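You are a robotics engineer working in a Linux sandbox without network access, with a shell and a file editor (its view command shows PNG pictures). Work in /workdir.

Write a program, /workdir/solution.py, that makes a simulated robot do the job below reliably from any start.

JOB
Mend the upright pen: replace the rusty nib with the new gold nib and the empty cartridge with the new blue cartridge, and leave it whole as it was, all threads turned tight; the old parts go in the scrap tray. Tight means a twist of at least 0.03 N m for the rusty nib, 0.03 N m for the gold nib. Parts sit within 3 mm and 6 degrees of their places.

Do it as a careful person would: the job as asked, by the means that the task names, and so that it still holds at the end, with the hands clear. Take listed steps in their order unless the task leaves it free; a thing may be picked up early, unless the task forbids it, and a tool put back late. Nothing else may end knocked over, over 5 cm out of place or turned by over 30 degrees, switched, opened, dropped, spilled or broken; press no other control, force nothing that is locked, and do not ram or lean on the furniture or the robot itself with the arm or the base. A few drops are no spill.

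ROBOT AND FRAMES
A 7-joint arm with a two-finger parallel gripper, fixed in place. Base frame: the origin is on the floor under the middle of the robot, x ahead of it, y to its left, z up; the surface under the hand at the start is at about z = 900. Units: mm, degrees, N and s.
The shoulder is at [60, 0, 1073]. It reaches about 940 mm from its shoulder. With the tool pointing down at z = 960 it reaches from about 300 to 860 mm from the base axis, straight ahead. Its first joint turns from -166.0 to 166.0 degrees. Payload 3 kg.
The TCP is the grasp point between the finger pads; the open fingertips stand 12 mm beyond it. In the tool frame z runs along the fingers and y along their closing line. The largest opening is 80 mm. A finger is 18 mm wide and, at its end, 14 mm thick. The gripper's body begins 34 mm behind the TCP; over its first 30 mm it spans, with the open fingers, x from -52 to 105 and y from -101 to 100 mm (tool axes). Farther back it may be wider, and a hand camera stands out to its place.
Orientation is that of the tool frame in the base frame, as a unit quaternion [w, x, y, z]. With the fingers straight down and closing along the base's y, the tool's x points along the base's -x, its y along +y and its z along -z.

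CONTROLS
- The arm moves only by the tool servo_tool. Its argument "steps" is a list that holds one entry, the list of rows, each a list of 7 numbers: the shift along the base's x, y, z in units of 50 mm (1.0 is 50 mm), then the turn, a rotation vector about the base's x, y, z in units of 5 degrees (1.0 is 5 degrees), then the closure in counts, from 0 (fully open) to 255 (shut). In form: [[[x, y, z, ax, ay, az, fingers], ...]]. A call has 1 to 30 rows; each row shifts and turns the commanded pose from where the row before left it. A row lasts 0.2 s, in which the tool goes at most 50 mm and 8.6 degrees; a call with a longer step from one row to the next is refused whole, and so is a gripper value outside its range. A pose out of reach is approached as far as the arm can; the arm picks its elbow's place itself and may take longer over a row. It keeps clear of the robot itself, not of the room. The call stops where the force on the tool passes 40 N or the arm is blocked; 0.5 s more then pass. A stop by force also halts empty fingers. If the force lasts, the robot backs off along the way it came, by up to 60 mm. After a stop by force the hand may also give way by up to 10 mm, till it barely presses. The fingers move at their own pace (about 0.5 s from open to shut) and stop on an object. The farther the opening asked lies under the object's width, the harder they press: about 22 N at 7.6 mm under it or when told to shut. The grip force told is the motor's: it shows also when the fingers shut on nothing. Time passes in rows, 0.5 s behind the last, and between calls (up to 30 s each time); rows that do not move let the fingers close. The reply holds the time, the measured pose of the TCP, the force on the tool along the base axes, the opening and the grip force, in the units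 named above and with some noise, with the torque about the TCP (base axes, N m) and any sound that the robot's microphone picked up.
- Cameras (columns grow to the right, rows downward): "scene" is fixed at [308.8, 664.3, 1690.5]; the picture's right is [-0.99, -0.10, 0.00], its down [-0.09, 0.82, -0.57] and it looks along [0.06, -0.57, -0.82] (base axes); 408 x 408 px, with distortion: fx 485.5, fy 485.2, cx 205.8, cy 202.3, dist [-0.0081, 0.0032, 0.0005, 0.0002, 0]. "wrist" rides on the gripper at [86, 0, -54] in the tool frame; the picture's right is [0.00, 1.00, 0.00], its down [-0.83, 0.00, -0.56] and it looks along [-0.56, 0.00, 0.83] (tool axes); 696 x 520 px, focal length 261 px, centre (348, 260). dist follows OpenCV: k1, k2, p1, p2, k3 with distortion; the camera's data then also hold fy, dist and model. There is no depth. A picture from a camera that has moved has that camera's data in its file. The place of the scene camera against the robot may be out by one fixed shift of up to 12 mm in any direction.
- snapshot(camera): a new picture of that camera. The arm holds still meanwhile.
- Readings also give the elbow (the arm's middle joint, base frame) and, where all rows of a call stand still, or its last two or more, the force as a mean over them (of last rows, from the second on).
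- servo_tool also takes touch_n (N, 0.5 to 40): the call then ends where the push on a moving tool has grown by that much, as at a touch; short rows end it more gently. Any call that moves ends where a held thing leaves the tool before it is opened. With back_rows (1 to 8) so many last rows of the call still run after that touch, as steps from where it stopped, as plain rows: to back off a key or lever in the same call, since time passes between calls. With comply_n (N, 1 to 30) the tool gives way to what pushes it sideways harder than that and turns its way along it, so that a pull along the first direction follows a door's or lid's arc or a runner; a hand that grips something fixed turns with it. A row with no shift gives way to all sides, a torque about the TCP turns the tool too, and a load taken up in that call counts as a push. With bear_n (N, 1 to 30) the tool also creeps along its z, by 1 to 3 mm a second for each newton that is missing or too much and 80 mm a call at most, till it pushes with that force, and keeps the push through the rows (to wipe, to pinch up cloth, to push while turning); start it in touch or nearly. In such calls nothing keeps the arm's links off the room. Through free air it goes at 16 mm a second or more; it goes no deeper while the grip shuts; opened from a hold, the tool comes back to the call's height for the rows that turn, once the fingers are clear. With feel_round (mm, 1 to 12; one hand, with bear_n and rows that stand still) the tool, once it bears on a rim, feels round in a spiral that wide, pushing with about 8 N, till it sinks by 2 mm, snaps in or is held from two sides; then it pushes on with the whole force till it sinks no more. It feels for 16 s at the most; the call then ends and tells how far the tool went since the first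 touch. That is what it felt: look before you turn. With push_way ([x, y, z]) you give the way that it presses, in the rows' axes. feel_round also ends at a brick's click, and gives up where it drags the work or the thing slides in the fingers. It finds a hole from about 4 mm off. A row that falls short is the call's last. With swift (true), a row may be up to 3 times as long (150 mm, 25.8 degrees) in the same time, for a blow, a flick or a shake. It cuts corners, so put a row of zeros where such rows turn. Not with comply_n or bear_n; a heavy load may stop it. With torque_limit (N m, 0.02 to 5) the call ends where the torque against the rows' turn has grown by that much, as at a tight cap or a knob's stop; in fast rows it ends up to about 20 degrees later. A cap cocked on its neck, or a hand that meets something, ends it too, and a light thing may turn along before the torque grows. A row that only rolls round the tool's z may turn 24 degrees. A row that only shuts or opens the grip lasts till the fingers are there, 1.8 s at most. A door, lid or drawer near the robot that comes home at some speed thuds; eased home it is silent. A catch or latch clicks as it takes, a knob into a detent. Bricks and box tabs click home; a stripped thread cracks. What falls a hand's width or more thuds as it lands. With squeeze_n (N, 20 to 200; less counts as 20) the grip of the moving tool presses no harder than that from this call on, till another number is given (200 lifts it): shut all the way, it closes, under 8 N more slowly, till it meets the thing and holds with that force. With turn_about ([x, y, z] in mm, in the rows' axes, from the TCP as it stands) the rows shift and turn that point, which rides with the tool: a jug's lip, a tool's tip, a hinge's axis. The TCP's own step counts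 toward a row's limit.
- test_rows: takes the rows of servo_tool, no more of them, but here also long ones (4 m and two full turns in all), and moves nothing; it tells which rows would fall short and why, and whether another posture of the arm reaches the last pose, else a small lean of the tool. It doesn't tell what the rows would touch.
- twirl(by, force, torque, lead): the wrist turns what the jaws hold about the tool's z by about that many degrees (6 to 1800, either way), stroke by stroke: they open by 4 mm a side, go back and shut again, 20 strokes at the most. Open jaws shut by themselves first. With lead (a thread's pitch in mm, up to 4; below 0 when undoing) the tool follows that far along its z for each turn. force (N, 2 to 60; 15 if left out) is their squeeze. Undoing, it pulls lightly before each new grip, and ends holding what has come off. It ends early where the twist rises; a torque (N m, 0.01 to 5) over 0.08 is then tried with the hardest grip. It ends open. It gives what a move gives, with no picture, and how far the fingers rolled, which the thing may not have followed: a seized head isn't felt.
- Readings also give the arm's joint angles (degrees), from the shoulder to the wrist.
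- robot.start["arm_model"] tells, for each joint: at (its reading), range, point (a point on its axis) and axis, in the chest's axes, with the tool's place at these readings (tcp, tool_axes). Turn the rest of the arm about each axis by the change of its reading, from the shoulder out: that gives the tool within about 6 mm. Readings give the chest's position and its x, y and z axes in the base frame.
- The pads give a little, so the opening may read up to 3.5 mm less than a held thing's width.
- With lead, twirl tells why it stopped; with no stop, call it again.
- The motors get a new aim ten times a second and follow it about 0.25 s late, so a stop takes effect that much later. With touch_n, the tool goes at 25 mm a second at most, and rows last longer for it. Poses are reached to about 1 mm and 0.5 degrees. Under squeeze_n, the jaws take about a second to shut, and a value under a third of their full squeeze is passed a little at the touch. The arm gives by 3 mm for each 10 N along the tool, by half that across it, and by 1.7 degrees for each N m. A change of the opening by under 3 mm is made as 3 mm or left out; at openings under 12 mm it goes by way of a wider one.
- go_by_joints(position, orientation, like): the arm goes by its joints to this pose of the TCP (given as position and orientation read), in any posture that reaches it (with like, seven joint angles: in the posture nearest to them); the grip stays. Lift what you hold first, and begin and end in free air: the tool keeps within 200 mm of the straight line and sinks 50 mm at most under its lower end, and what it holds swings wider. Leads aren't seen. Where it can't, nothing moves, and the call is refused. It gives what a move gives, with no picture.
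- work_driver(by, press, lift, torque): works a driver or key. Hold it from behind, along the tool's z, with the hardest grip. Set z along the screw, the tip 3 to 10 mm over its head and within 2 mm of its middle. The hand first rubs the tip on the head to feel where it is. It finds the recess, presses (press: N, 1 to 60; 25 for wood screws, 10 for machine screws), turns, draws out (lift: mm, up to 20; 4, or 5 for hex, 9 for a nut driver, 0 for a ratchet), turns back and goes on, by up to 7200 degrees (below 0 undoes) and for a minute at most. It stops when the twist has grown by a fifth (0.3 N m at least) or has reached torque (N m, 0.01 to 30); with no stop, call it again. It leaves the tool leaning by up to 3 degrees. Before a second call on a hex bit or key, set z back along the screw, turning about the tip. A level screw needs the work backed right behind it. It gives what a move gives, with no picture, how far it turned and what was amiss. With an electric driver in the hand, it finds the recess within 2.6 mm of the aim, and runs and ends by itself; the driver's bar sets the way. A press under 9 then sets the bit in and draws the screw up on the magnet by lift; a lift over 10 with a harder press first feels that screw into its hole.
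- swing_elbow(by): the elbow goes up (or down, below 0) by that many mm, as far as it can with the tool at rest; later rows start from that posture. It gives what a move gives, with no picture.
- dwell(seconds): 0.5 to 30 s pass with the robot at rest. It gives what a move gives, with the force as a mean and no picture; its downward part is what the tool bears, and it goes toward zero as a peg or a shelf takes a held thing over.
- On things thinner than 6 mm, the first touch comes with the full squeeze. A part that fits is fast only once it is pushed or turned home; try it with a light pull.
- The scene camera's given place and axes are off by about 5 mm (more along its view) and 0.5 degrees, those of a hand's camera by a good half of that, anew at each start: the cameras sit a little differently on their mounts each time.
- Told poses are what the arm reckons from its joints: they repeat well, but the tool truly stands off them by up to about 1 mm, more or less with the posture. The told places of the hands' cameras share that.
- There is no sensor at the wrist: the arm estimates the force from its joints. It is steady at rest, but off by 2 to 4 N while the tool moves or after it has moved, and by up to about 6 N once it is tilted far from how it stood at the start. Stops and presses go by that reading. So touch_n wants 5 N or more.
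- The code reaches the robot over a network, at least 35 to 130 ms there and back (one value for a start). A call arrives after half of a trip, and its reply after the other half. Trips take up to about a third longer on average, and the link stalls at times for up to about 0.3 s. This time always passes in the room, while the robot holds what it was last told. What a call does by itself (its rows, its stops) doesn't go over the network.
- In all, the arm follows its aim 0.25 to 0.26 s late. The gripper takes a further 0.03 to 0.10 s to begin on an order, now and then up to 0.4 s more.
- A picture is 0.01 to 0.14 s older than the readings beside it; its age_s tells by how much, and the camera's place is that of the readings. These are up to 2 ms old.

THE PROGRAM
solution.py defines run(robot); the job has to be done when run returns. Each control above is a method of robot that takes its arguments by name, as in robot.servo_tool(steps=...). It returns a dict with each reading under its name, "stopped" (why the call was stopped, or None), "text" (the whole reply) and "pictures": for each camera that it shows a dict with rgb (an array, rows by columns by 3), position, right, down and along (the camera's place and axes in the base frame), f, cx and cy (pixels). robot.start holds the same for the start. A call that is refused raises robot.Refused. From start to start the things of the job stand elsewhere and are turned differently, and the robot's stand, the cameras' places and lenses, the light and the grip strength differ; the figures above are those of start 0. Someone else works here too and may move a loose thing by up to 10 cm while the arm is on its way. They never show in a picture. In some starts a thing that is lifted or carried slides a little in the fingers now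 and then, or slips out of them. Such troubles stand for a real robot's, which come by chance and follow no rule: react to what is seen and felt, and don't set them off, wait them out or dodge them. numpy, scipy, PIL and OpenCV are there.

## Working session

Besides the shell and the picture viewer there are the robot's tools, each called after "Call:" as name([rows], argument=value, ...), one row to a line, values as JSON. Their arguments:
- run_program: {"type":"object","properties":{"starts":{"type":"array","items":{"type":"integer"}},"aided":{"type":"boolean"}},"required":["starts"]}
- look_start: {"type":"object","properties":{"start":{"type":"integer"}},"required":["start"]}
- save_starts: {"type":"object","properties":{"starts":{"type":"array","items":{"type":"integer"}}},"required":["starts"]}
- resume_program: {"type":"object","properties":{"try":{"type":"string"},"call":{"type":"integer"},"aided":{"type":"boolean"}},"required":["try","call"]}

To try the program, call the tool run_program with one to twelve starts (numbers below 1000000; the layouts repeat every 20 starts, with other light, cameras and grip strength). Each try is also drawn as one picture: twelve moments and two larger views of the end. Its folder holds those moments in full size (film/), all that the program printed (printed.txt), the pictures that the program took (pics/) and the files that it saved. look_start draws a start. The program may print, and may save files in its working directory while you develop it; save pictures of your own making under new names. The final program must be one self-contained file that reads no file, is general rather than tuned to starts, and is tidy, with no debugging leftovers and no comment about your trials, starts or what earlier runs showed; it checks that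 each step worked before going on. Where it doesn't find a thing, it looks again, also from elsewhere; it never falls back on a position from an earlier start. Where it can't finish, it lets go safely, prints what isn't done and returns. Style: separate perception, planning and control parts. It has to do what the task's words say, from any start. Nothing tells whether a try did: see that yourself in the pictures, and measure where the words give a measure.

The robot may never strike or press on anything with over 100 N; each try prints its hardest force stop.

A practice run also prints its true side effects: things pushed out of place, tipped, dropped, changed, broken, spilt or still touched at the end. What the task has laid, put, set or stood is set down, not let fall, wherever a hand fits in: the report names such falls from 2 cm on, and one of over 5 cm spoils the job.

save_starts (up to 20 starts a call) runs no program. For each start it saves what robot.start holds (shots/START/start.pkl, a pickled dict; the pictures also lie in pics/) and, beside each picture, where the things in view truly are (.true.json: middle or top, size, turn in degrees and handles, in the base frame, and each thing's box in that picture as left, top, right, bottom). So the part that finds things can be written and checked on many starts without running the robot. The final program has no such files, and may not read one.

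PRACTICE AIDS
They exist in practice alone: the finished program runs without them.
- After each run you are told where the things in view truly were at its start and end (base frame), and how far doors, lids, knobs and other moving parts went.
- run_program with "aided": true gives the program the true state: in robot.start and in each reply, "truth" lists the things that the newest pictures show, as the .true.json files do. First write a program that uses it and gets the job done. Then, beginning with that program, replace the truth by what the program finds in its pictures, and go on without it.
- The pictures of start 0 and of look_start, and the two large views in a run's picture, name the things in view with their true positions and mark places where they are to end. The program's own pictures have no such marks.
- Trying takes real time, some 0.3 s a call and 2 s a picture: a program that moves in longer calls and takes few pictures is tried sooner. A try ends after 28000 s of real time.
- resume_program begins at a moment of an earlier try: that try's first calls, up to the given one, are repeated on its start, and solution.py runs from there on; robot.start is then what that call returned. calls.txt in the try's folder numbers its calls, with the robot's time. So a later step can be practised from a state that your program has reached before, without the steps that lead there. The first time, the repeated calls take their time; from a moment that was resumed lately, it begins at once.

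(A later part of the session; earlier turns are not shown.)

```bash
cd /workdir && cat src/b_see.py
```

```text
# ---------------------------------------------------------------------------------------------
# Perception
# ---------------------------------------------------------------------------------------------

def ramp(value, low, high):
    return np.clip((value - low) / (high - low), 0, 1)


def grid(centre, reach, step):
    """Places on the floor plane in a square round a point."""
    x, y = np.meshgrid(*[np.arange(-reach, reach + 1e-6, step)] * 2)
    return np.column_stack([x.ravel() + centre[0], y.ravel() + centre[1], np.zeros(x.size)])


def ring(radius, z, count=12):
    return np.array([heading(angle) * radius + UP * z for angle in np.arange(count) * 360 / count])


class View:
    """One picture and its camera. mount is the camera's shift and turn off its told place, hand the tool's pose."""

    def __init__(self, picture, mount=None, hand=None):
        self.mount, self.hand = np.zeros(6) if mount is None else mount, hand
        self.origin = np.array(picture["position"], float)
        self.axes = np.column_stack([picture["right"], picture["down"], picture["along"]])
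        self.focal, self.centre = picture["f"], np.array([picture["cx"], picture["cy"]])
        rgb = cv2.GaussianBlur(picture["rgb"].astype(np.float32), (0, 0), 0.7)
        red, green, blue = np.log(rgb + 6).transpose(2, 0, 1)
        self.maps = {
            "green": rgb[..., 1].copy(),
            "dark": -green,
            "dull": -blue,
            "pale": 2.5 * blue,
            "warm": red - blue,
            "cool": blue - red,
            "ruddy": 1.5 * (red - green),
            "red": ramp(red - green, 0.55, 0.8) * ramp(blue - green, -0.8, -0.5),
            "blue": ramp(blue - np.maximum(red, green), 0.2, 0.55),
            "gold": ramp(green - blue, 0.65, 0.95) * (1 - ramp(red - green, 0.55, 0.75)),
            "rust": ramp(red - green, 0.45, 0.65) * ramp(green - blue, 0.1, 0.35),
            "tint": np.hypot(red - green, blue - green),
        }

    def project(self, points, mount=None):
        """Pixels of points; NaN for points behind the camera."""
        mount = self.mount if mount is None else mount
        local = ((points - self.origin) @ self.axes - mount[:3]) @ turn(mount[3:])
        depth = np.where(local[..., 2:] > 10, local[..., 2:], np.nan)
        return self.centre + self.focal * local[..., :2] / depth

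    def at(self, name, pixels):
        """A map's values at pixels; NaN outside the picture."""
        flat = np.nan_to_num(pixels.reshape(-1, 2), nan=-9.0) - 0.5
        values = map_coordinates(self.maps[name], flat.T[::-1], order=1, cval=np.nan)
        return values.reshape(pixels.shape[:-1])

    def sample(self, name, points):
        return self.at(name, self.project(points))

    def across(self, points):
        """Level directions square to the lines of sight."""
        return unit(np.cross(UP, points - self.origin))


def mean_seen(values, least=0.5):
    """Mean over the first axis of what is in the picture; NaN where too little is."""
    values = np.asarray(values)
    seen = np.isfinite(values)
    mean = np.nansum(values, axis=0) / np.maximum(seen.sum(axis=0), 1)
    return np.where(seen.mean(axis=0) >= least, mean, np.nan)


def rod_score(view, rod, places):
    """How well a rod or a hole stands out from what is beside it, at each place; 1 at best."""
    if rod.low == rod.high:
        inside, beside = (mean_seen(view.sample(rod.colour, places + ring(radius, rod.low, 8)[:, None]), 1)
                          for radius in (rod.radius / 2, rod.radius + 4))
        return np.clip(inside - beside, -1, 1)
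    aside = view.across(places) * (1.6 * rod.radius + 3)
    axis = places + UP * np.linspace(rod.low, rod.high, 8)[:, None, None]
    beside = np.maximum(view.sample(rod.colour, axis + aside), view.sample(rod.colour, axis - aside))
    return mean_seen(np.clip(view.sample(rod.colour, axis) - beside, -1, 1), 0.9)


def spot_pen(views, near, reach):
    """The capped pen: a red bar that rises from a dark stand."""
    places = grid(near, reach, min(4, reach / 20))
    whole = Rod("red", 8, STAND_TOP + 4, CAP.home + CAP.length - 2)
    scores = np.nan_to_num(mean_seen([rod_score(view, whole, places) for view in views]))
    places, scores = places[scores > 0.3], scores[scores > 0.3]
    stand, bench = (mean_seen([mean_seen(view.sample("dark", places + points[:, None])) for view in views])
                    for points in (ring(24, STAND_TOP), ring(75, BENCH)))
    scores = np.nan_to_num(scores * ramp(stand - bench, 0.1, 0.5))
    return places[scores.argmax()] if np.any(scores > 0.3) else None


def spot_stand(views, pen):
    """Long direction of the pen's dark stand, which is that of its two bright screws."""
    ways = ring(1, 0, 180)
    shown = [view.sample("pale", at_height(pen, STAND_TOP) + ways * by) for view in views for by in (-26, -24, 24, 26)]
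    return bearing(ways[np.nansum(shown, axis=0).argmax()])


def spot_block(views, looks, near, reach, pen):
    """Middle and direction of the spares block, from the view that shows its row of seats best.

    looks pairs each seat's distance along the block with the rod that shows there.
    """
    step, found, least = 2.0, None, 0.5
    places = grid(near, reach, step)
    size = int(np.sqrt(len(places)))
    for view in views:
        maps = [np.nan_to_num(rod_score(view, rod, places) * (apart(places, pen) > 40)).reshape(size, size)
                for _, rod in looks]
        for angle in range(0, 360, 3):
            shifts = [np.rint(-heading(angle)[1::-1] * along / step).astype(int) for along, _ in looks]
            scores = np.mean([np.roll(scores, shift, (0, 1)) for scores, shift in zip(maps, shifts)], axis=0)
            if scores.max() > least:
                found, least = (places[scores.argmax()], heading(angle)), scores.max()
    return found


def outline(rod, place, radius, view):
    """Points on a rod's two sides, or on its rim if it has no length, with their outward and along directions."""
    if rod.low == rod.high:
        out = ring(1, 0, 32)
        return at_height(place, rod.low) + out * radius, out, np.cross(UP, out)
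    toward = view.origin[:2] - place[:2]
    angle = np.degrees(np.arccos(min(1, radius / np.linalg.norm(toward))))
    out = np.repeat([heading(bearing(toward) + angle), heading(bearing(toward) - angle)], 14, axis=0)
    heights = np.tile(np.linspace(rod.low, rod.high, 14), 2)
    return at_height(place, 0) + out * radius + UP * heights[:, None], out, np.tile(UP, (28, 1))


def find_edges(view, points, out, along, window, mount):
    """Near each point of a dark thing's outline, the pixel where the picture brightens outward."""
    pixels = view.project(points, mount)
    tangent = view.project(points + along, mount) - pixels
    tangent /= np.linalg.norm(tangent, axis=1, keepdims=True)
    normal = tangent[:, ::-1] * [1, -1]
    normal *= np.sign(np.sum(normal * (view.project(points + out, mount) - pixels), axis=1))[:, None]
    steps = np.arange(-window - 1, window + 1.01, 0.125)
    profile = np.mean([view.at("green", (pixels + tangent * k)[:, None] + normal[:, None] * steps[:, None])
                       for k in (-1, 0, 1)], axis=0)
    rise = np.nan_to_num(profile[:, 16:] - profile[:, :-16])
    contrast = rise / np.nan_to_num(profile[:, :-16] + 15, nan=1)
    steps = steps[8:-8]
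    near_peak = np.abs(steps - steps[contrast.argmax(axis=1)][:, None]) < 1.5
    offset = steps[np.where(near_peak, rise, 0).argmax(axis=1)]
    found = (contrast.max(axis=1) > 0.15) & (np.abs(offset) < window)
    return pixels + normal * offset[:, None], normal, found


@dataclass(frozen=True)
class Fit:
    """Places of fitted rods, their level shift per mm of height, and the least share of an outline that was seen."""
    places: list
    slope: np.ndarray
    share: float


def fit_rods(views, rods, places, calibrate=False, leaning=False):
    """Fit a rigid group of dark upright rods, first guessed at places, to the edges in several views.

    With calibrate, the camera's mount, which the views share, is corrected too; with leaning, the rods may lean.
    """
    mount = views[0].mount
    start = np.concatenate([mount, places[0][:2], [0, 0, 0], [rod.radius for rod in rods]])
    leeway = np.array(([3] * 3 + [0.3] * 3 if calibrate else [1e-3] * 6) + [20, 20, 10]
                      + [0.2 if leaning else 1e-5] * 2 + [0.3] * len(rods))
    pairs = [(k, view) for k in range(len(rods)) for view in views]

    def place(values, k):
        return at_height(values[6:8], 0) + turn(UP * values[8]) @ (places[k] - places[0])

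    def model(values, k, view):
        points, out, along = outline(rods[k], place(values, k), values[11 + k], view)
        return points + at_height(values[9:11], 0) * (points[:, 2:] - rods[k].low), out, along

    def misses(values):
        return [np.where(found, np.sum(normal * (edge - view.project(model(values, k, view)[0], values[:6])), axis=1),
                         np.nan) for (k, view), (edge, normal, found) in zip(pairs, edges)]

    values = start
    for window in (10, 6, 3, 2) if calibrate else (6, 3, 2):
        edges = [find_edges(view, *model(values, k, view), window, values[:6]) for k, view in pairs]
        values = start + leeway * least_squares(
            lambda x: np.concatenate([np.nan_to_num(np.concatenate(misses(start + leeway * x))), x]),
            (values - start) / leeway, loss="soft_l1", f_scale=window / 6).x
    share = np.array([np.mean(np.abs(miss) < 1) for miss in misses(values)]).reshape(len(rods), -1).mean(axis=1).min()
    if calibrate and share > 0.5:
        mount[:] = values[:6]
    return Fit([place(values, k) for k in range(len(rods))], at_height(values[9:11], 0), share)


def spot_tray(views, near, reach):
    """Middle and long direction of the grey tray on the wooden bench."""
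    step = 3.0
    places = grid(near, reach, step)
    greys = []
    for view in views:
        pixels = view.project(places + UP * (TRAY_FLOOR + 4))
        pixels[pixels[:, 1] > FINGERTIP_ROW] = np.nan
        warm, dark, tint = (view.at(name, pixels) for name in ("warm", "dark", "tint"))
        greys.append(ramp(np.nanmedian(warm) - warm, 0.15, 0.3) * (1 - ramp(tint, 0.25, 0.35))
                     * (1 - ramp(dark - np.nanmedian(dark), 0.9, 1.3)))
    grey = np.nan_to_num(mean_seen(greys, 0.01)).reshape(int(np.sqrt(len(places))), -1)
    cells = grid((0, 0), 105, step)
    angles, scores = range(0, 180, 3), []
    for angle in angles:
        beyond = (np.abs(cells @ turn(UP * angle))[:, :2] - TRAY_HALF).max(axis=1)
        inside, round_it = beyond < 4, (beyond > 7) & (beyond < 22)
        kernel = (inside / inside.sum() - round_it / round_it.sum()).reshape(int(np.sqrt(len(cells))), -1)
        scores.append(cv2.filter2D(grey, -1, kernel, borderType=cv2.BORDER_CONSTANT).ravel())
    k, cell = np.unravel_index(np.argmax(scores), np.shape(scores))
    return (places[cell], angles[k]) if scores[k][cell] > 0.6 else None


def spot_bare(views, near):
    """Places round a point at which nothing but the bench's wood shows."""
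    places = grid(near, 200, 20)
    points = places + np.vstack([ring(radius, BENCH, 16) for radius in (15, 30, 45)])[:, None]
    wooden = []
    for view in views:
        pixels = view.project(points)
        pixels[pixels[..., 1] > FINGERTIP_ROW] = np.nan
        warm, dark = (values - np.nanmedian(values) for values in (view.at("warm", pixels), view.at("dark", pixels)))
        wooden.append(np.hypot(warm, 0.7 * dark) < 0.22)
    return places[np.any(wooden, axis=0).all(axis=0)] + UP * BENCH


def spot_clip(views, cap, foot):
    """Direction in which the gold clip stands out from an upright cap whose foot is at this height."""
    ways = ring(1, 0, 72)
    scores = []
    for view in views:
        gold = mean_seen([view.sample("gold", cap + ways * 11 + UP * (foot + z)) for z in range(36, 62, 3)])
        scores.append(np.where(ways @ heading(bearing(view.origin - cap)) > -0.2, gold, np.nan))
    scores = np.nan_to_num(mean_seen(scores, 0.01))
    return bearing(scores ** 4 @ ways) if scores.max() > 0.3 else None


def colour_end(view, colour, start, way, lengths, aside):
    """The first of these lengths along a line at which a colour ends, on the line and beside it."""
    line = start + way * lengths[:, None]
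    shown = np.mean([view.sample(colour, line + aside * k) for k in (-1, -0.5, 0, 0.5, 1)], axis=0)
    before = np.interp(lengths - 4, lengths, shown)
    ends = lengths[before - shown > 0.55]
    return ends[0] if len(ends) else np.inf


def band_height(view, pen, axis=UP):
    """Height at which the barrel's red gives way to its gold band, with the pen leaning along axis."""
    front = at_height(pen, PIVOT) + heading(bearing(view.origin - pen)) * 6.5
    return PIVOT + colour_end(view, "red", front, axis, np.arange(21, 100, 0.25), view.across(front) * 3)


def spot_foot(views, part):
    """How far beyond the TCP the held part's foot is; infinite if that cannot be seen."""
    depths = np.arange(part.hang - 16, part.hang + 26, 0.25)
    return part.trim + min(colour_end(view, part.colour, pos + rot[:, 0] * part.width / 2, rot[:, 2], depths,
                                      rot[:, 1] * part.width / 8) for view in views for pos, rot in [view.hand])


def shape_score(view, rods, feet, axes, slack):
    """For each foot and axis, how well the sides and ends of these rods show within slack; 1 at best."""
    def step(rod, edges, out):
        inside, outside = (view.sample(rod.colour, edges + out * by) for by in (-min(slack, rod.radius), slack))
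        return np.tanh(1.2 * (inside - outside))

    aside, steps = unit(np.cross(axes, view.origin - feet)), []
    for rod in rods:
        line = feet + axes * np.linspace(rod.low + 2, rod.high - 2, int((rod.high - rod.low) / 12) + 2)[:, None, None]
        front = feet + np.cross(aside, axes) * rod.radius
        steps += list(np.minimum(*[step(rod, line + way * rod.radius, way) for way in (aside, -aside)]))
        steps += [step(rod, front + axes * rod.low, -axes), step(rod, front + axes * rod.high, axes)]
    return mean_seen(steps, 0.9)


def mark_score(views, part, taken):
    """A function that tells how well all views show a thin thing of the part's colour at points off the taken balls."""
    for view in views:
        size = 2 * int(part.width * view.focal / (view.origin[2] - BENCH - 90)) + 1
        view.maps["mark"] = cv2.morphologyEx(view.maps[MARKS[part][0]], cv2.MORPH_TOPHAT, np.ones((size, size)))
    tree = KDTree(taken[:, :3])

    def score(points):
        free = np.isinf(tree.query(points, distance_upper_bound=taken[:, 3].max() + 2)[0])
        return free * np.nan_to_num(mean_seen([np.minimum(view.sample("mark", points), 1) for view in views], 0.7))

    return score


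def climb(score, place, axis, freedom):
    """The best place and axis near these, by a narrowing random search; freedom scales the axis' changes."""
    random = np.random.default_rng(0)
    for spread in np.geomspace(4, 0.2, 14):
        shifts, tilts = random.normal(size=(2, 150, 3)) * spread
        tried = place + shifts, unit(axis + tilts * freedom / 25)
        scores = score(*tried, max(spread, 2))
        place, axis = (each[np.argsort(scores)[-8:]].mean(axis=0) for each in tried)
    return scores.max(), place, unit(axis)


def least_fit(part, axis):
    """Many pale edges resemble the empty cartridge, so it has to fit well, above all where it lies in full view."""
    if part is OLD_CARTRIDGE:
        return 0.35 if axis[2] > 0.9 else 0.62
    return 0.12


def spot_part(views, part, near, reach, taken):
    """Foot and axis of a loose part that stands, lies level or, if that fits clearly better, leans."""
    def score(marks, axes, slack):
        feet = marks - axes * MARKS[part][1]
        scores = np.nan_to_num(mean_seen([shape_score(view, SHAPES[part], feet, axes, slack) for view in views]))
        return scores * (feet[:, 2] > BENCH - 8)

    marked = mark_score(views, part, taken)
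    places = np.vstack([grid(near, reach, 3) + UP * z for z in np.arange(BENCH + part.width / 2, MOUTH + 60, 5)])
    shown = marked(places)
    places = places[np.argsort(-shown)[:min(2000, 1 + np.count_nonzero(shown > shown.max() / 2))]]
    places = places[::len(places) // 400 + 1]
    slanting = unit(np.vstack([ring(1, rise, 30) for rise in (-0.3, 0.3, 1.2, 3.5)]))
    found, least = None, 0
    for ways, freedom, weight in (UP[None], 0, 1), (ring(1, 0, 30), 1 - UP, 1), (slanting, 1, 0.88):
        marks, axes = np.repeat(places, len(ways), axis=0), np.tile(ways, (len(places), 1))
        scores = score(marks, axes, 4)
        for _ in range(3):
            best = scores.argmax()
            scores[(np.linalg.norm(marks - marks[best], axis=1) < 25) & (axes @ axes[best] > 0.9)] = -1
            fit, mark, axis = climb(score, marks[best], axes[best], freedom)
            fit *= weight * min(1, 2 * marked(mark + np.outer([-3, 0, 3], axis)).max())
            if fit > max(least, least_fit(part, axis)):
                found, least = (mark - axis * MARKS[part][1], axis), fit
    return found


def resting(views, part, foot, axis):
    """A spotted pose made good: a standing foot is on a known level, and a cartridge's narrow neck is its top."""
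    def width(view, along):
        line = foot + axis * along + unit(np.cross(axis, view.origin - foot)) * np.arange(-5, 5.1, 0.25)[:, None]
        shown = view.sample(SHAPES[part][0].colour, line)
        return np.count_nonzero(shown > (min(shown[0], shown[-1]) + shown.max()) / 2)

    def narrowing(end, inward):
        return np.median([width(view, end + inward * (7 + by)) - width(view, end + inward * by)
                          for view in views for by in (1, 2, 3, 4)])

    if axis[2] > 0.99:
        return next((at_height(foot, level) for level in (BENCH, BLOCK_TOP) if abs(foot[2] - level) < 10), foot), UP
    if part in (OLD_CARTRIDGE, NEW_CARTRIDGE) and axis[2] < 0.5 and narrowing(0, 1) > narrowing(part.length, -1):
        foot, axis = foot + axis * part.length, -axis
    return foot + UP * max(0, BENCH + part.width / 2 - part.ends(foot, axis)[:, 2].min() - 3 * abs(axis[2])), axis
```

```bash
cd /workdir && cat src/d_arm.py; cat dev/build.sh; cat dev/inj2.py
```

```text
# ---------------------------------------------------------------------------------------------
# Control: the arm
# ---------------------------------------------------------------------------------------------

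class Arm:
    """Turns poses into servo rows and keeps track of the commanded pose, which rows build on."""

    ROW_MM, ROW_DEG, MAX_ROWS = 50.0, 5.0, 30
    UPRIGHT = [-10, 0, 115, 0, 77, 0]   # the joints after the first

    def __init__(self, robot):
        self.robot = robot
        self.closure, self.held = 0, None
        self.shoulder = np.add(robot.start["chest position"], robot.start["arm_model"]["point"][0])
        self.take(robot.start)
        self.aim_here()

    def take(self, reply):
        self.reply = reply
        self.pos = np.array(reply["position"], float)
        w, x, y, z = reply["orientation"]
        self.rot = Rotation.from_quat([x, y, z, w]).as_matrix()
        self.force = np.array(reply.get("mean force", reply["wrist_force"]), float)
        self.width = reply["width"]

    def aim_here(self):
        self.aim_pos, self.aim_rot = self.pos.copy(), self.rot.copy()

    def side(self, point):
        """Direction in which a point lies from the shoulder."""
        return bearing(point - self.shoulder)

    @property
    def yaw(self):
        """The hand's turn about the vertical, counted through the whole range of the last joint."""
        rough = self.side(self.pos) - self.reply["joint angles"][6]
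        return rough + wrapped(bearing(self.aim_rot[:, 1]) - 90 - rough)

    def follow(self, poses, rest=0, **options):
        """One row for each pose, then rows at rest. Tells whether nothing stopped the arm."""
        rows = []
        for pos, rot in poses:
            shift, twist = (pos - self.aim_pos) / self.ROW_MM, turn_between(self.aim_rot, rot) / self.ROW_DEG
            rows.append([*map(float, shift), *map(float, twist), self.closure])
            self.aim_pos, self.aim_rot = np.array(pos, float), rot
        rows += [[0.0] * 6 + [self.closure]] * rest
        for first in range(0, len(rows), self.MAX_ROWS):
            self.take(self.robot.servo_tool(steps=[rows[first:first + self.MAX_ROWS]], **options))
            stopped = self.reply["stopped"] or "out of reach" in self.reply["text"]
            if stopped:
                self.aim_here()
            if self.held and self.width < 2.5:
                part, self.held = self.held, None
                raise Lost(f"the {part.name} slipped out of the fingers")
            if stopped:
                return False
        return True

    def line(self, pos=None, rot=None, step=25.0, start=None):
        """Poses along a straight line from the commanded pose (or from start)."""
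        pos0, rot0 = start or (self.aim_pos, self.aim_rot)
        shift = np.zeros(3) if pos is None else pos - pos0
        twist = np.zeros(3) if rot is None else turn_between(rot0, rot)
        count = int(np.ceil(max(np.linalg.norm(shift) / step, np.linalg.norm(twist) / 8, 1e-6)))
        return [(pos0 + shift * k / count, turn(twist * k / count) @ rot0) for k in range(1, count + 1)]

    def move(self, pos=None, rot=None, step=25.0, rest=0, **options):
        return self.follow(self.line(pos, rot, step), rest, **options)

    def shift(self, by, step=25.0, rest=0, **options):
        return self.move(self.aim_pos + by, None, step, rest, **options)

    def roll(self, angle, advance=0.0, step=15.0):
        """Turn about the tool's own axis (anticlockwise from above) while backing along it."""
        pos, rot, axis = self.aim_pos, self.aim_rot, -self.aim_rot[:, 2]
        count = max(1, int(np.ceil(abs(angle) / step)))
        return self.follow([(pos + axis * advance * k / count, turn(axis * angle * k / count) @ rot)
                            for k in range(1, count + 1)])

    def twirl(self, angle, torque):
        """Tighten what the jaws hold, and let go. Tells whether it took this torque and hardly turned."""
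        self.take(self.robot.twirl(by=angle, force=60, torque=torque, lead=1.0))
        self.aim_here()
        return "rose to the torque" in str(self.reply["stopped"]) and abs(self.reply["fingers rolled"]) < 20

    def feel_round(self, width):
        """Bear on a rim and feel for the hole in a spiral this wide."""
        self.follow([], rest=3, bear_n=8, feel_round=width)
        self.aim_here()

    def can_reach(self, yaw, poses):
        """Whether the arm could turn to this yaw on its way to the first pose and go on through the others."""
        rows, (pos, rot) = [], (self.aim_pos, self.aim_rot)
        for k, (next_pos, next_rot) in enumerate(poses):
            twist = turn_between(rot, next_rot) if k else UP * (yaw - self.yaw)
            rows.append([*map(float, (next_pos - pos) / self.ROW_MM), *map(float, twist / self.ROW_DEG), self.closure])
            pos, rot = next_pos, next_rot
        return "would fall short" not in self.robot.test_rows(steps=[rows])

    def by_joints(self, pos, yaw, like):
        x, y, z, w = Rotation.from_matrix(hand_frame(yaw)).as_quat()
        self.take(self.robot.go_by_joints(position=[*map(float, pos)], orientation=[*map(float, (w, x, y, z))],
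                                          like=[*map(float, like)]))
        self.aim_here()
        if self.reply["stopped"]:
            raise Trouble("the arm was stopped on its way")

    def lookout(self, side):
        """A place high over the front of the bench in this direction."""
        return at_height(self.shoulder + heading(side) * 350, BENCH + 330)

    def reach_out(self, side):
        """Go from any posture to the lookout and stand there with the elbow upright."""
        if self.can_reach(self.yaw, [(self.lookout(side), self.aim_rot)]):
            self.move(self.lookout(side))
        else:
            self.round_the_mast(side)
        self.by_joints(self.lookout(side), side, [side, *self.UPRIGHT])

    def stand_tall(self, side, height):
        """As the arm works, its first and third joints creep apart until the elbow swings out.

        They are set back high over the bench, at the reach where the upper arm stands plumb and both share one axis.
        """
        if abs(self.reply["joint angles"][2]) > 12:
            place = at_height(self.shoulder + heading(side) * 550, BENCH + 380)
            self.travel(at_height(self.aim_pos, height), side, height)
            self.move(place)
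            with suppress(self.robot.Refused):
                self.take(self.robot.swing_elbow(by=250))
            with suppress(self.robot.Refused):
                self.by_joints(place, side, [side, *self.UPRIGHT])

    def round_the_mast(self, side):
        """Back away from the mast on the robot's stand, fold the arm and swing it through to the front."""
        def place(angle, radius):
            return self.shoulder + heading(angle) * radius + UP * 150

        self.shift(heading(bearing(self.pos - self.reply["elbow"]) + 90) * 150 - UP * 20)
        self.by_joints(place(190, 410) - UP * 25, 80, [120, -40, 50, 125, 35, 95, 110])
        for angle in (160, side):
            self.by_joints(place(angle, 110), angle - 90, [angle, -81, 0, 148, 0, 113, 90])

    def travel(self, pos, yaw, height, pitch=0.0):
        """Rise to this height, cross to above pos while turning to this yaw, pitch the hand and sink to pos."""
        height = max(height, pos[2])
        yaw0 = self.yaw
        poses = self.line(at_height(self.aim_pos, max(height, self.aim_pos[2])))
        poses += self.line(None, hand_frame(yaw0), start=poses[-1])
        start, way = poses[-1][0], at_height(pos, height) - poses[-1][0]
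        count = int(np.ceil(max(np.linalg.norm(way) / 30, abs(yaw - yaw0) / 8, 1)))
        poses += [(start + way * k, hand_frame(yaw0 + (yaw - yaw0) * k)) for k in np.arange(1, count + 1) / count]
        if pitch:
            poses += self.line(None, hand_frame(yaw, pitch), start=poses[-1])
        poses += self.line(pos, start=poses[-1])
        if not self.follow(poses, rest=1):
            raise Trouble("the arm could not get to where it has to work")

    def settle(self, pos, rot, tip=0.0, within=0.7):
        """In free air, creep until the point this far along the fingers is where that pose puts it."""
        goal = pos + rot[:, 2] * tip
        for _ in range(6):
            miss = goal - (self.pos + self.rot[:, 2] * tip)
            twist = turn_between(self.rot, rot)
            if np.linalg.norm(miss[:2]) < within and abs(miss[2]) < 1 and np.linalg.norm(twist) < 0.7:
                break
            twist = twist * (np.linalg.norm(twist) > 0.45)
            swing = np.cross(np.radians(twist), self.rot[:, 2] * tip)
            self.move(self.aim_pos + 0.6 * (miss - swing), turn(twist) @ self.aim_rot, rest=1)
        self.aim_pos, self.aim_rot = self.pos + miss, self.rot.copy()

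    def open(self, width):
        """Set the opening; fingers that cling to what they held are asked for more."""
        for asked in range(int(width), 81, 8):
            self.closure = int(round(255 * (1 - asked / 80)))
            self.follow([], rest=2)
            if self.width > width - 3:
                return
        raise Trouble("the fingers do not open")

    def shut(self):
        self.closure = 255
        self.follow([], rest=4)
#!/bin/sh
cd /workdir
cat src/a_head.py src/b_see.py src/c_plan.py src/d_arm.py src/e_job.py > solution.py
for f in "$@"; do cat dev/$f.py >> solution.py; done
python3 -m py_compile solution.py

_run0 = run
def run(robot):
    pull0, follow0 = Job.pull_off, Arm.follow
    state = dict(on=False, done=False)
    def pull_off(self, part, *a):
        state['on'] = part is OLD_CARTRIDGE
        try: return pull0(self, part, *a)
        finally: state['on'] = False
    def follow(self, poses, rest=0, **options):
        if state['on'] and not state['done'] and self.closure == 255 and len(poses) >= 5 and poses[-1][0][2] > 1048:
            state['done'] = True
            follow0(self, poses)
            self.closure = 150
            follow0(self, [], rest=2)
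            self.closure = 255
            follow0(self, [], rest=4)
            print('INJ at', self.pos.round())
            return False
        return follow0(self, poses, rest, **options)
    Job.pull_off, Arm.follow = pull_off, follow
    _run0(robot)
```

```bash
cd /workdir && ls runs/075* && cat dev/trace.py | head -80; ls runs/075_start3009 2>/dev/null
```

```text
runs/075_start3005:
calls.txt
film
film.png
pics
printed.txt
shots.pkl
solution.py
trace.txt

runs/075_start3009:
calls.txt
film
film.png
pics
printed.txt
shots.pkl
solution.py
trace.txt

runs/075_start3010:
calls.txt
film
film.png
pics
printed.txt
shots.pkl
solution.py
trace.txt

runs/075_start3013:
calls.txt
film
film.png
pics
printed.txt
shots.pkl
solution.py
trace.txt

runs/075_start3016:
calls.txt
film
film.png
pics
printed.txt
shots.pkl
solution.py
trace.txt

runs/075_start3017:
calls.txt
film
film.png
pics
printed.txt
shots.pkl
solution.py
trace.txt


# ======== development tracing (never part of the final program) ========
import pickle, traceback
_run = run
LOG = open('trace.txt', 'w')
SHOTS = []
NAMES = ('pen cap', 'pen barrel', 'rusty nib', 'empty cartridge', 'gold nib', 'blue cartridge', 'spares block', 'scrap tray')
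def log(*a):
    print(*a, file=LOG); LOG.flush()
def fmt(v):
    if isinstance(v, Part): return v.name
    if isinstance(v, np.ndarray): return str(np.round(v, 1).tolist()) if v.size <= 6 else 'arr'
    if isinstance(v, (float, np.floating)): return '%.2f' % v
    if isinstance(v, (list, tuple)): return '[' + ','.join(fmt(x) for x in v[:6]) + ']'
    if isinstance(v, Fit): return 'Fit%s lean %.1f share %.2f' % (fmt(v.places), np.degrees(np.linalg.norm(v.slope)), v.share)
    if isinstance(v, (View, Rod)): return type(v).__name__[0]
    return str(v)
def ELB(r):
    p = np.array(r['position']) - [60, 0, 0]; a = (np.array(r['elbow']) - [60, 0, 0]) @ heading(bearing(p) + 90)
    return ['ELBOW %.0f' % a, [int(j) for j in r['joint angles']]] if abs(a) > 60 or abs(r["joint angles"][2]) > 45 else []
def run(robot):
    state = dict(n=0, depth=0, last={}, job=None)
    class R:
        Refused = robot.Refused
        start = robot.start
        def __getattr__(s, k):
            f = getattr(robot, k)
            def g(**kw):
                r = f(**kw); state["n"] += 1
                pad = '  ' * state['depth'] + '#%d ' % state['n']
                if k == 'snapshot':
                    j = state['job']; ch = []
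                    for t in r.get('truth', []):
                        if t['name'] in NAMES and 'centre' in t:
                            d = ([int(c) for c in t['centre']], t.get('yaw'), t.get('tilt'))
                            if state['last'].get(t['name']) != d: ch.append('%s %s y%s t%s' % (t['name'], *d)); state['last'][t['name']] = d
                    for t in r.get('truth', []):
                        if j.arm.held and j.arm.held.name in t['name'] and 'centre' in t and t['name'] in NAMES:
                            d = (np.array(t['centre']) - j.arm.pos) @ j.arm.rot
                            ch.append('HELD %s x%.1f y%.1f slid%.1f t%s' % (j.arm.held.name, d[0], d[1], d[2] + j.arm.held.length / 2 - j.arm.held.hang, t.get('tilt')))
                    log(pad + 'snap', fmt(j.arm.pos), '; '.join(ch))
                    SHOTS.append(dict(n=state['n'], pic={a: b for a, b in list(r['pictures'].values())[0].items() if a != 'rgb'}, truth=r.get('truth'), pos=j.arm.pos, rot=j.arm.rot, width=j.arm.width, mount=j.mount.copy(), held=j.arm.held and j.arm.held.name, hang=j.hang, pen=j.pen))
                elif k == 'test_rows':
                    if 'would' in r['text']: log(pad + 'test', r['text'][:110])
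                else:
                    extra = [l for l in r['text'].split('\n') if not l.startswith(('t:', 'position', 'orientation', 'wrist_', 'width', 'grip_f', 'joint', 'elbow', 'chest', 'mean', 'stops so'))]
                    log(pad + k[:5], 't', r['t'], r['position'], 'F', r.get('mean force', r['wrist_force']), 'w', r['width'], *ELB(r), *[e[:60] for e in extra])
                return r
            return g
    def wrap(owner, name):
        f = getattr(owner, name) if isinstance(owner, type) else owner[name]
        def g(*a, **kw):
            if owner is Job: state['job'] = a[0]
            log('  ' * state['depth'] + '>', name, *[fmt(x) for x in a[owner is Job:]][:6]) if owner is Job and name not in ('band',) else None
            state['depth'] += 1
            try: r = f(*a, **kw)
            finally: state['depth'] -= 1
            if r is not None or owner is not Job: log('  ' * state['depth'] + '<', name, fmt(r))
            return r
        setattr(owner, name, g) if isinstance(owner, type) else owner.__setitem__(name, g)
    for n, f in list(vars(Job).items()):
        if callable(f) and n not in ('__init__', 'seat', 'seat_look', 'obstacles', 'look', 'look_from', 'look_round', 'look_twice', 'holds', 'easy_yaw', 'check_held', 'measure_held', 'standing', 'tray_spot', 'block_looks', 'lying_plans', 'standing_plans', 'reaches', 'rise', 'spot_loose', 'best_puts', 'stays_in_front', 'roomy_places', 'in_tray'): wrap(Job, n)
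    for n in [n for n in globals() if n.startswith('spot_')] + ['fit_rods', 'choose_yaw']: wrap(globals(), n)
    try: _run(R())
    except Exception: traceback.print_exc(limit=-3); traceback.print_exc(file=LOG)
    pickle.dump(SHOTS, open('shots.pkl', 'wb'))
calls.txt
film
film.png
pics
printed.txt
shots.pkl
solution.py
trace.txt
```

```bash
cd /workdir && n=$(grep -n "scrap_old_cartridge" runs/075_start3009/trace.txt | head -1 | cut -d: -f1); tail -n +$n runs/075_start3009/trace.txt | cut -c1-190 | head -170
```

```text
> scrap_old_cartridge
  > stand_pen 75.30
    > measure_barrel 75.30
      #130 servo t 249.4 [183.6, 480.1, 1065.2] F [-1.15, -0.01, 1.89] w 25.8 ELBOW -55 [-52, 13, 130, 129, -11, 60, 89]
      #131 snap [183.6, 480.1, 1065.2] 
      #132 servo t 252.9 [183.6, 480.4, 1064.7] F [0.4, -0.9, 0.01] w 25.8 ELBOW -83 [-40, 17, 119, 128, -17, 61, 13]
      #133 snap [183.6, 480.4, 1064.7] 
      < fit_rods Fit[[183.3, 480.0, 0.0]] lean 0.8 share 1.00
      < fit_rods Fit[[183.5, 479.9, 0.0]] lean 0.0 share 1.00
  > scrap empty cartridge <function Job.scrap_old_cartridge.<locals>.<lambda> at 0x7fd064dd3c40> 980.00
    > remove empty cartridge <function Job.scrap_old_cartridge.<locals>.<lambda> at 0x7fd064dd3c40> <function Job.scrap.<locals>.deliver at 0x7fd04f1baca0> 980.00
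      > pull_off empty cartridge 75.30 7 8.50 [10,30,58]
        > grip empty cartridge [183.5, 479.9, 994.5] 75.30
          #134 servo t 254.2 [183.6, 480.5, 1064.7] F [0.32, -0.96, 0.09] w 20.9 ELBOW -81 [-40, 17, 119, 128, -17, 61, 13]
          #135 servo t 255.8 [183.6, 480.4, 1064.7] F [0.35, -0.95, 0.09] w 20.9 ELBOW -81 [-40, 17, 119, 128, -17, 61, 13]
          #136 servo t 259.4 [183.7, 479.8, 994.7] F [0.1, -1.5, 2.6] w 20.9 ELBOW -43 [-36, 8, 112, 134, -10, 49, 7]
          #137 servo t 261.0 [183.7, 479.8, 994.8] F [0.16, -1.49, 2.78] w 6.1 ELBOW -43 [-36, 8, 112, 134, -10, 49, 7]
        < grip True
        > lean 7 4 8.50
          #138 servo t 262.4 [178.6, 481.4, 995.1] F [0.07, -0.88, 4.26] w 6.1 ELBOW -36 [-36, 7, 114, 134, -14, 50, 11]
          #139 servo t 263.6 [177.7, 481.4, 994.9] F [0.41, -0.53, 3.51] w 6.1 ELBOW -36 [-36, 7, 114, 134, -14, 50, 12]
          #140 servo t 264.8 [177.0, 481.8, 994.9] F [-0.45, -0.95, 3.67] w 6.1 ELBOW -34 [-36, 7, 114, 134, -15, 50, 13]
          #141 servo t 266.1 [175.9, 481.8, 994.8] F [0.0, -0.18, 3.86] w 6.1 ELBOW -34 [-36, 7, 115, 134, -16, 50, 13]
          #142 servo t 267.3 [175.2, 481.8, 994.6] F [0.45, -0.21, 4.34] w 6.1 ELBOW -32 [-36, 7, 115, 133, -16, 50, 14]
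          #143 servo t 268.5 [175.0, 481.7, 994.6] F [1.15, 0.96, 4.89] w 6.1 ELBOW -31 [-36, 6, 115, 133, -17, 50, 15]
          #144 servo t 269.7 [174.8, 481.9, 994.5] F [1.85, -0.91, 5.48] w 6.1 ELBOW -29 [-36, 6, 115, 133, -18, 51, 15]
        < lean 8.50
          #145 snap [174.8, 481.9, 994.5] empty cartridge [179, 482, 962] y-66.0 t7; pen barrel [182, 482, 943] y-66.0 t6
        < band 975.00
        #146 servo t 271.0 [173.2, 482.1, 1002.2] F [3.8, 0.1, -1.5] w 6.1 ELBOW -36 [-36, 7, 116, 133, -19, 52, 17]
          #147 snap [173.2, 482.1, 1002.2] empty cartridge [178, 482, 970] y-66.0 t8; pen barrel [181, 482, 943] y-66.0 t6
        < band 975.00
        #148 servo t 272.7 [169.7, 483.3, 1023.2] F [2.7, -1.9, -0.5] w 6.1 ELBOW -49 [-37, 11, 118, 131, -21, 56, 18]
          #149 snap [169.7, 483.3, 1023.2] empty cartridge [175, 484, 991] y-65.0 t9; pen barrel [182, 482, 943] y-66.0 t6
        < band 975.00
        #150 servo t 275.0 [164.1, 484.3, 1052.0] F [0.0, -2.4, 1.1] w 6.1 ELBOW -60 [-39, 13, 122, 129, -22, 61, 19]
        #151 servo t 276.2 [164.2, 484.3, 1052.2] F [-0.08, -2.33, 0.5] w 33.1 ELBOW -60 [-39, 13, 122, 129, -22, 61, 19]
        #152 servo t 278.0 [164.3, 484.3, 1052.2] F [-0.1, -2.35, 0.55] w 5.8 ELBOW -60 [-39, 13, 122, 129, -22, 61, 19]
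        #153 servo t 280.4 [165.9, 486.2, 1050.4] F [0.3, 0.1, 0.5] w 6.4 ELBOW -60 [-38, 13, 121, 129, -23, 60, 19] stopped in row 9: the force on the tool changed by as much a
        > straighten
          #154 servo t 282.4 [181.9, 478.4, 1051.8] F [-1.3, -1.4, 2.2] w 6.1 ELBOW -85 [-38, 17, 117, 129, -18, 60, 13]
        > grip empty cartridge [183.5, 479.9, 994.5] 75.30
          #155 servo t 283.6 [182.0, 478.3, 1051.8] F [-1.26, -1.55, 2.25] w 21.2 ELBOW -84 [-38, 17, 117, 129, -18, 60, 13]
          #156 servo t 285.2 [182.6, 477.7, 1065.4] F [-0.22, 0.23, 2.11] w 21.2 ELBOW -90 [-38, 19, 118, 128, -19, 62, 14]
          #157 servo t 289.0 [182.4, 477.9, 1002.9] F [-1.0, -1.9, 3.6] w 21.2 ELBOW -59 [-34, 11, 110, 133, -14, 51, 10] stopped in row 15: the force on the tool changed by as much 
          #158 servo t 290.2 [183.8, 479.5, 1066.3] F [-0.1, -0.6, 1.6] w 21.2 ELBOW -91 [-37, 19, 117, 128, -19, 62, 14]
        < grip False
      > carry empty cartridge <function Job.scrap.<locals>.deliver at 0x7fd04f1baca0>
        > lift empty cartridge
        > retrieve empty cartridge
          > limber
            #159 servo t 292.0 [183.5, 479.8, 1104.9] F [-0.11, -0.37, 1.03] w 21.2 ELBOW -98 [-39, 21, 121, 124, -19, 67, 15]
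            #160 servo t 294.2 [197.3, 532.8, 1281.1] F [0.6, -1.9, 1.6] w 21.2 ELBOW -3 [-31, 0, 107, 87, 0, 92, 0]
            #161 swing t 295.1 [197.1, 533.0, 1280.6] F [-0.3, -1.4, 1.7] w 21.2 ELBOW -3 [-31, 0, 107, 87, 0, 92, 0] out of reach, approached as far as the arm can: row 1
            #162 go_by t 298.9 [197.1, 533.1, 1279.5] F [-0.2, -1.4, 2.1] w 21.2 ELBOW -3 [-31, 0, 107, 88, 0, 92, 0]
          > find_loose empty cartridge [183.8, 479.5, 1066.3]
            #163 servo t 302.7 [183.9, 478.9, 1125.0] F [-0.33, -0.03, 2.63] w 21.2 ELBOW -78 [-48, 18, 129, 122, -15, 70, 101]
            #164 snap [183.9, 478.9, 1125.0] empty cartridge [184, 481, 999] y-63.0 t1; pen barrel [184, 481, 943] y-66.0 t0
            #165 servo t 306.6 [183.7, 478.9, 1125.1] F [-0.77, -0.28, 1.74] w 21.2 ELBOW -128 [-32, 27, 117, 121, -25, 73, 19]
            #166 snap [183.7, 478.9, 1125.1] 
            #167 servo t 310.5 [183.6, 478.7, 1125.0] F [-1.19, -0.72, 2.7] w 21.2 ELBOW -208 [-18, 45, 112, 120, -42, 83, -57]
            #168 snap [183.6, 478.7, 1125.0] 
            #169 servo t 314.4 [183.5, 478.8, 1125.5] F [-1.71, -1.52, 2.2] w 21.2 ELBOW -257 [-9, 62, 113, 118, -54, 95, -138]
            #170 snap [183.5, 478.8, 1125.5] 
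            < spot_part [[184.1, 480.4, 973.2],[0.0, 0.0, 1.0]]
            #171 servo t 318.0 [184.2, 479.2, 1080.4] F [-1.56, -0.86, 0.0] w 21.2 ELBOW -266 [-10, 64, 109, 122, -57, 91, -137]
            #172 snap [184.2, 479.2, 1080.4] 
            #173 servo t 321.9 [184.3, 480.1, 1080.5] F [-2.02, 0.02, 0.48] w 21.2 ELBOW -219 [-17, 47, 107, 124, -45, 78, -55]
            #174 snap [184.3, 480.1, 1080.5] 
            #175 servo t 325.9 [184.4, 480.0, 1080.8] F [-1.13, -0.67, 1.3] w 21.2 ELBOW -138 [-28, 28, 111, 126, -28, 68, 22]
            #176 snap [184.4, 480.0, 1080.8] 
            #177 servo t 329.8 [184.4, 480.0, 1080.3] F [-0.27, -1.03, 0.6] w 21.2 ELBOW -79 [-43, 17, 123, 127, -16, 63, 102]
            #178 snap [184.4, 480.0, 1080.3] 
            < spot_part [[184.9, 480.6, 973.0],[0.0, 0.0, 1.0]]
          < find_loose [[184.9, 480.6, 973.0],[0.0, 0.0, 1.0],[V,V,V,V]]
          > limber
            #179 servo t 334.9 [183.8, 479.7, 1105.1] F [-1.63, -1.47, 1.78] w 21.2 ELBOW -146 [-28, 30, 113, 123, -29, 72, 23]
            #180 servo t 337.1 [197.0, 532.1, 1280.6] F [-0.1, -0.8, 1.2] w 21.2 ELBOW -77 [-7, 17, 96, 86, -17, 95, 13]
            #181 swing t 338.1 [196.8, 531.8, 1279.9] F [-0.5, -0.3, 3.0] w 21.2 ELBOW -50 [-10, 11, 94, 87, -11, 93, 8] out of reach, approached as far as the arm can: row 1
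            #182 go_by t 341.5 [197.3, 532.6, 1279.6] F [-1.0, -0.1, 0.7] w 21.2
          > take_standing empty cartridge [184.9, 480.6, 973.0] [V,V,V,V]
            < choose_yaw 75.43
            > grip empty cartridge [184.9, 480.6, 1041.5] 75.43
              #183 servo t 342.6 [197.2, 532.8, 1279.5] F [-0.97, -0.05, 0.61] w 21.2
              #184 servo t 345.6 [183.7, 480.9, 1068.2] F [-0.28, -0.63, 1.05] w 21.2
              #185 servo t 347.4 [184.2, 480.7, 1042.3] F [-0.9, 0.2, 0.6] w 21.2
              #186 servo t 348.9 [184.1, 480.7, 1042.6] F [-0.93, 0.23, 1.28] w 4.1
              #187 servo t 350.4 [184.1, 480.7, 1042.6] F [-0.85, 0.21, 0.62] w 21.2
              #188 servo t 351.3 [183.8, 480.4, 1068.0] F [-0.9, -0.2, 1.0] w 21.2
            < grip False
          < take_standing False
          > plan_righting empty cartridge [184.9, 480.6, 973.0] [0.0, 0.0, 1.0] []
          < plan_righting [Pick(pose=(np.float64(-30.0), 0, array([ 184.87792813,  480.64377458, 1040.79309222])), opening=np.float64(17.0), span=7, foot=array([ 0.        ,  0.        , 67.
          > move_over empty cartridge Pick(pose=(np.float64(-30.0), 0, array([ 184.87792813,  480.64377458, 1040.79309222])), opening=np.float64(17.0), span=7, foot=array([ 0.        ,  0.  
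            #191 servo t 364.2 [183.8, 480.6, 1067.9] F [-0.97, -0.35, 1.01] w 17.1
            > sink -30.00 0 [184.9, 480.6, 1040.8] 12
              #192 servo t 368.4 [184.4, 480.8, 1065.7] F [-0.91, 0.75, 1.03] w 17.1
              #193 servo t 369.4 [184.4, 480.8, 1065.7] F [-0.87, 0.73, 1.11] w 17.1
              #194 servo t 370.2 [184.4, 480.8, 1060.8] F [-0.5, -0.5, 2.1] w 17.1
              #195 servo t 372.8 [184.6, 480.9, 1040.8] F [-0.3, 0.4, 1.9] w 17.1
            < sink True
            #196 servo t 374.4 [184.6, 480.8, 1041.3] F [-0.61, 0.14, 3.78] w 4.9
            #197 servo t 375.8 [184.1, 480.4, 1086.8] F [-1.2, -0.4, 0.5] w 4.9
            > sink -39.75 0.00 [283.6, 560.5, 967.8] 6
              #199 servo t 378.3 [283.3, 560.7, 1087.6] F [0.66, -0.21, 1.95] w 4.9
              #200 servo t 379.3 [283.2, 560.7, 1087.4] F [0.28, -0.52, 1.9] w 4.9
              #201 servo t 383.9 [283.0, 560.9, 987.7] F [-0.8, -1.1, 1.3] w 4.9
              #202 servo t 384.9 [282.8, 560.8, 987.5] F [-0.7, -0.9, 0.0] w 4.9
              #203 servo t 385.9 [284.2, 560.2, 987.3] F [-0.4, -1.0, 0.1] w 4.9
              #204 servo t 387.9 [284.1, 560.3, 979.2] F [-2.4, -0.5, 1.5] w 4.9 stopped in row 7: the force on the tool changed by as much a
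            < sink False
            > sink -15.75 0.00 [283.6, 560.5, 967.8] 6
              #206 servo t 391.0 [283.1, 560.8, 1087.4] F [-0.68, -0.52, 1.82] w 4.9
              #207 servo t 392.0 [283.1, 560.8, 1087.3] F [-0.7, -0.4, 1.63] w 4.9
              #208 servo t 396.6 [283.1, 561.0, 986.4] F [-1.4, -1.1, 1.1] w 4.9
              #209 servo t 397.6 [283.8, 560.2, 987.9] F [-1.1, -1.2, 1.5] w 4.9
              #210 servo t 399.6 [283.6, 560.6, 979.3] F [-0.9, -1.0, 2.7] w 4.6 stopped in row 7: the force on the tool changed by as much a
            < sink False
            > sink 8.25 0.00 [283.6, 560.5, 967.8] 6
              #212 servo t 402.6 [283.3, 560.6, 1086.7] F [-1.07, -1.38, 1.5] w 4.6
              #213 servo t 403.6 [283.3, 560.6, 1086.7] F [-1.1, -1.32, 1.54] w 4.6
              #214 servo t 408.2 [283.8, 560.3, 986.6] F [-1.0, -0.5, 1.1] w 4.6
              #215 servo t 409.2 [283.8, 560.4, 987.0] F [-1.0, -0.8, 1.1] w 4.6
              #216 servo t 411.3 [283.7, 560.6, 979.4] F [-1.7, -0.9, 1.8] w 4.6 stopped in row 7: the force on the tool changed by as much a
            < sink False
            > sink 32.25 0.00 [283.6, 560.5, 967.8] 6
              #218 servo t 414.4 [283.7, 560.5, 1086.9] F [-0.84, -0.55, 1.05] w 4.6
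              #219 servo t 415.4 [283.7, 560.5, 1086.9] F [-0.88, -0.58, 1.18] w 4.6
              #220 servo t 419.9 [283.9, 560.7, 986.3] F [-0.6, 0.1, 1.8] w 4.6
              #221 servo t 420.9 [283.7, 560.6, 987.5] F [-0.5, -0.4, 1.4] w 4.6
              #222 servo t 422.9 [283.2, 560.1, 979.4] F [-0.2, -1.3, 2.1] w 4.6 stopped in row 7: the force on the tool changed by as much a
            < sink False
            > sink 56.25 0.00 [283.6, 560.5, 967.8] 6
              #224 servo t 425.9 [283.6, 560.4, 1087.0] F [-1.77, -0.36, 2.44] w 4.6
              #225 servo t 426.8 [283.5, 560.5, 1086.9] F [-1.9, -0.35, 2.5] w 4.6
              #226 servo t 431.4 [283.8, 561.1, 986.8] F [-0.6, -0.2, 1.2] w 4.6
              #227 servo t 433.3 [284.1, 560.8, 979.5] F [-1.9, -0.7, 2.2] w 4.6 stopped in row 6: the force on the tool changed by as much a
            < sink False
            > lay_in_tray
              > measure_tray
                #228 servo t 436.9 [293.9, 375.7, 1086.6] F [-0.99, -1.13, 1.37] w 4.6
                #229 snap [293.9, 375.7, 1086.6] empty cartridge [294, 375, 1043] y24.0 t2; pen barrel [250, 534, 907] y-46.0 t91; HELD empty cartridge x0.6 y-0.4 slid11.1 t2
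                > find_tray [V] [294.6, 375.5, 0.0]
                  < spot_tray [[291.6, 378.5, 0.0],135]
              #231 servo t 441.6 [319.8, 362.8, 1087.6] F [-2.85, 0.37, 4.8] w 4.6
              #232 servo t 443.9 [319.8, 362.1, 977.7] F [-1.5, -1.2, 5.2] w 4.6
              #233 servo t 446.9 [336.3, 360.5, 933.6] F [-2.5, -0.1, 6.2] w 4.3
              > release empty cartridge
                #234 servo t 448.1 [335.9, 360.4, 933.5] F [-2.33, -0.63, 5.32] w 21.2
              #235 servo t 451.7 [335.7, 360.5, 1064.7] F [-1.58, -0.17, 1.45] w 21.2
            #236 servo t 452.7 [335.8, 360.5, 1064.7] F [-1.56, -0.07, 1.37] w 21.2
            #237 servo t 453.5 [335.7, 360.5, 1064.7] F [-1.61, -0.09, 1.34] w 21.2
          < move_over True
          > find_loose empty cartridge [335.7, 360.5, 1064.7]
            #238 servo t 456.1 [335.4, 360.5, 1125.0] F [-0.7, -1.12, 2.04] w 21.2 ELBOW 61 [19, -21, 29, 130, 11, 68, 80]
            #239 snap [335.4, 360.5, 1125.0] rusty nib [275, 358, 910] y84.0 t90; empty cartridge [297, 365, 908] y-97.0 t90
            #240 servo t 460.0 [334.5, 360.4, 1124.9] F [-0.86, -0.5, 2.1] w 21.2
            #241 snap [334.5, 360.4, 1124.9] 
            #242 servo t 463.9 [334.8, 360.6, 1124.7] F [-0.96, -0.57, 2.04] w 21.2
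            #243 snap [334.8, 360.6, 1124.7] 
            #244 servo t 467.9 [334.6, 360.7, 1124.6] F [-0.81, -0.03, 2.16] w 21.2
            #245 snap [334.6, 360.7, 1124.6] 
            < spot_part [[262.3, 369.0, 910.5],[1.0, -0.1, 0.0]]
            #246 servo t 471.8 [297.1, 364.3, 1064.3] F [-0.29, -0.18, 1.87] w 21.2
            #247 snap [297.1, 364.3, 1064.3] 
            #248 servo t 475.7 [296.7, 364.5, 1064.3] F [-1.98, -1.98, 2.24] w 21.2
            #249 snap [296.7, 364.5, 1064.3] 
            #250 servo t 479.6 [297.3, 364.4, 1064.5] F [-0.82, -0.06, 0.39] w 21.2
            #251 snap [297.3, 364.4, 1064.5] 
            #252 servo t 483.6 [297.2, 364.4, 1064.5] F [-0.72, -1.57, 1.22] w 21.2 ELBOW 75 [20, -23, 34, 139, 14, 60, 78]
```

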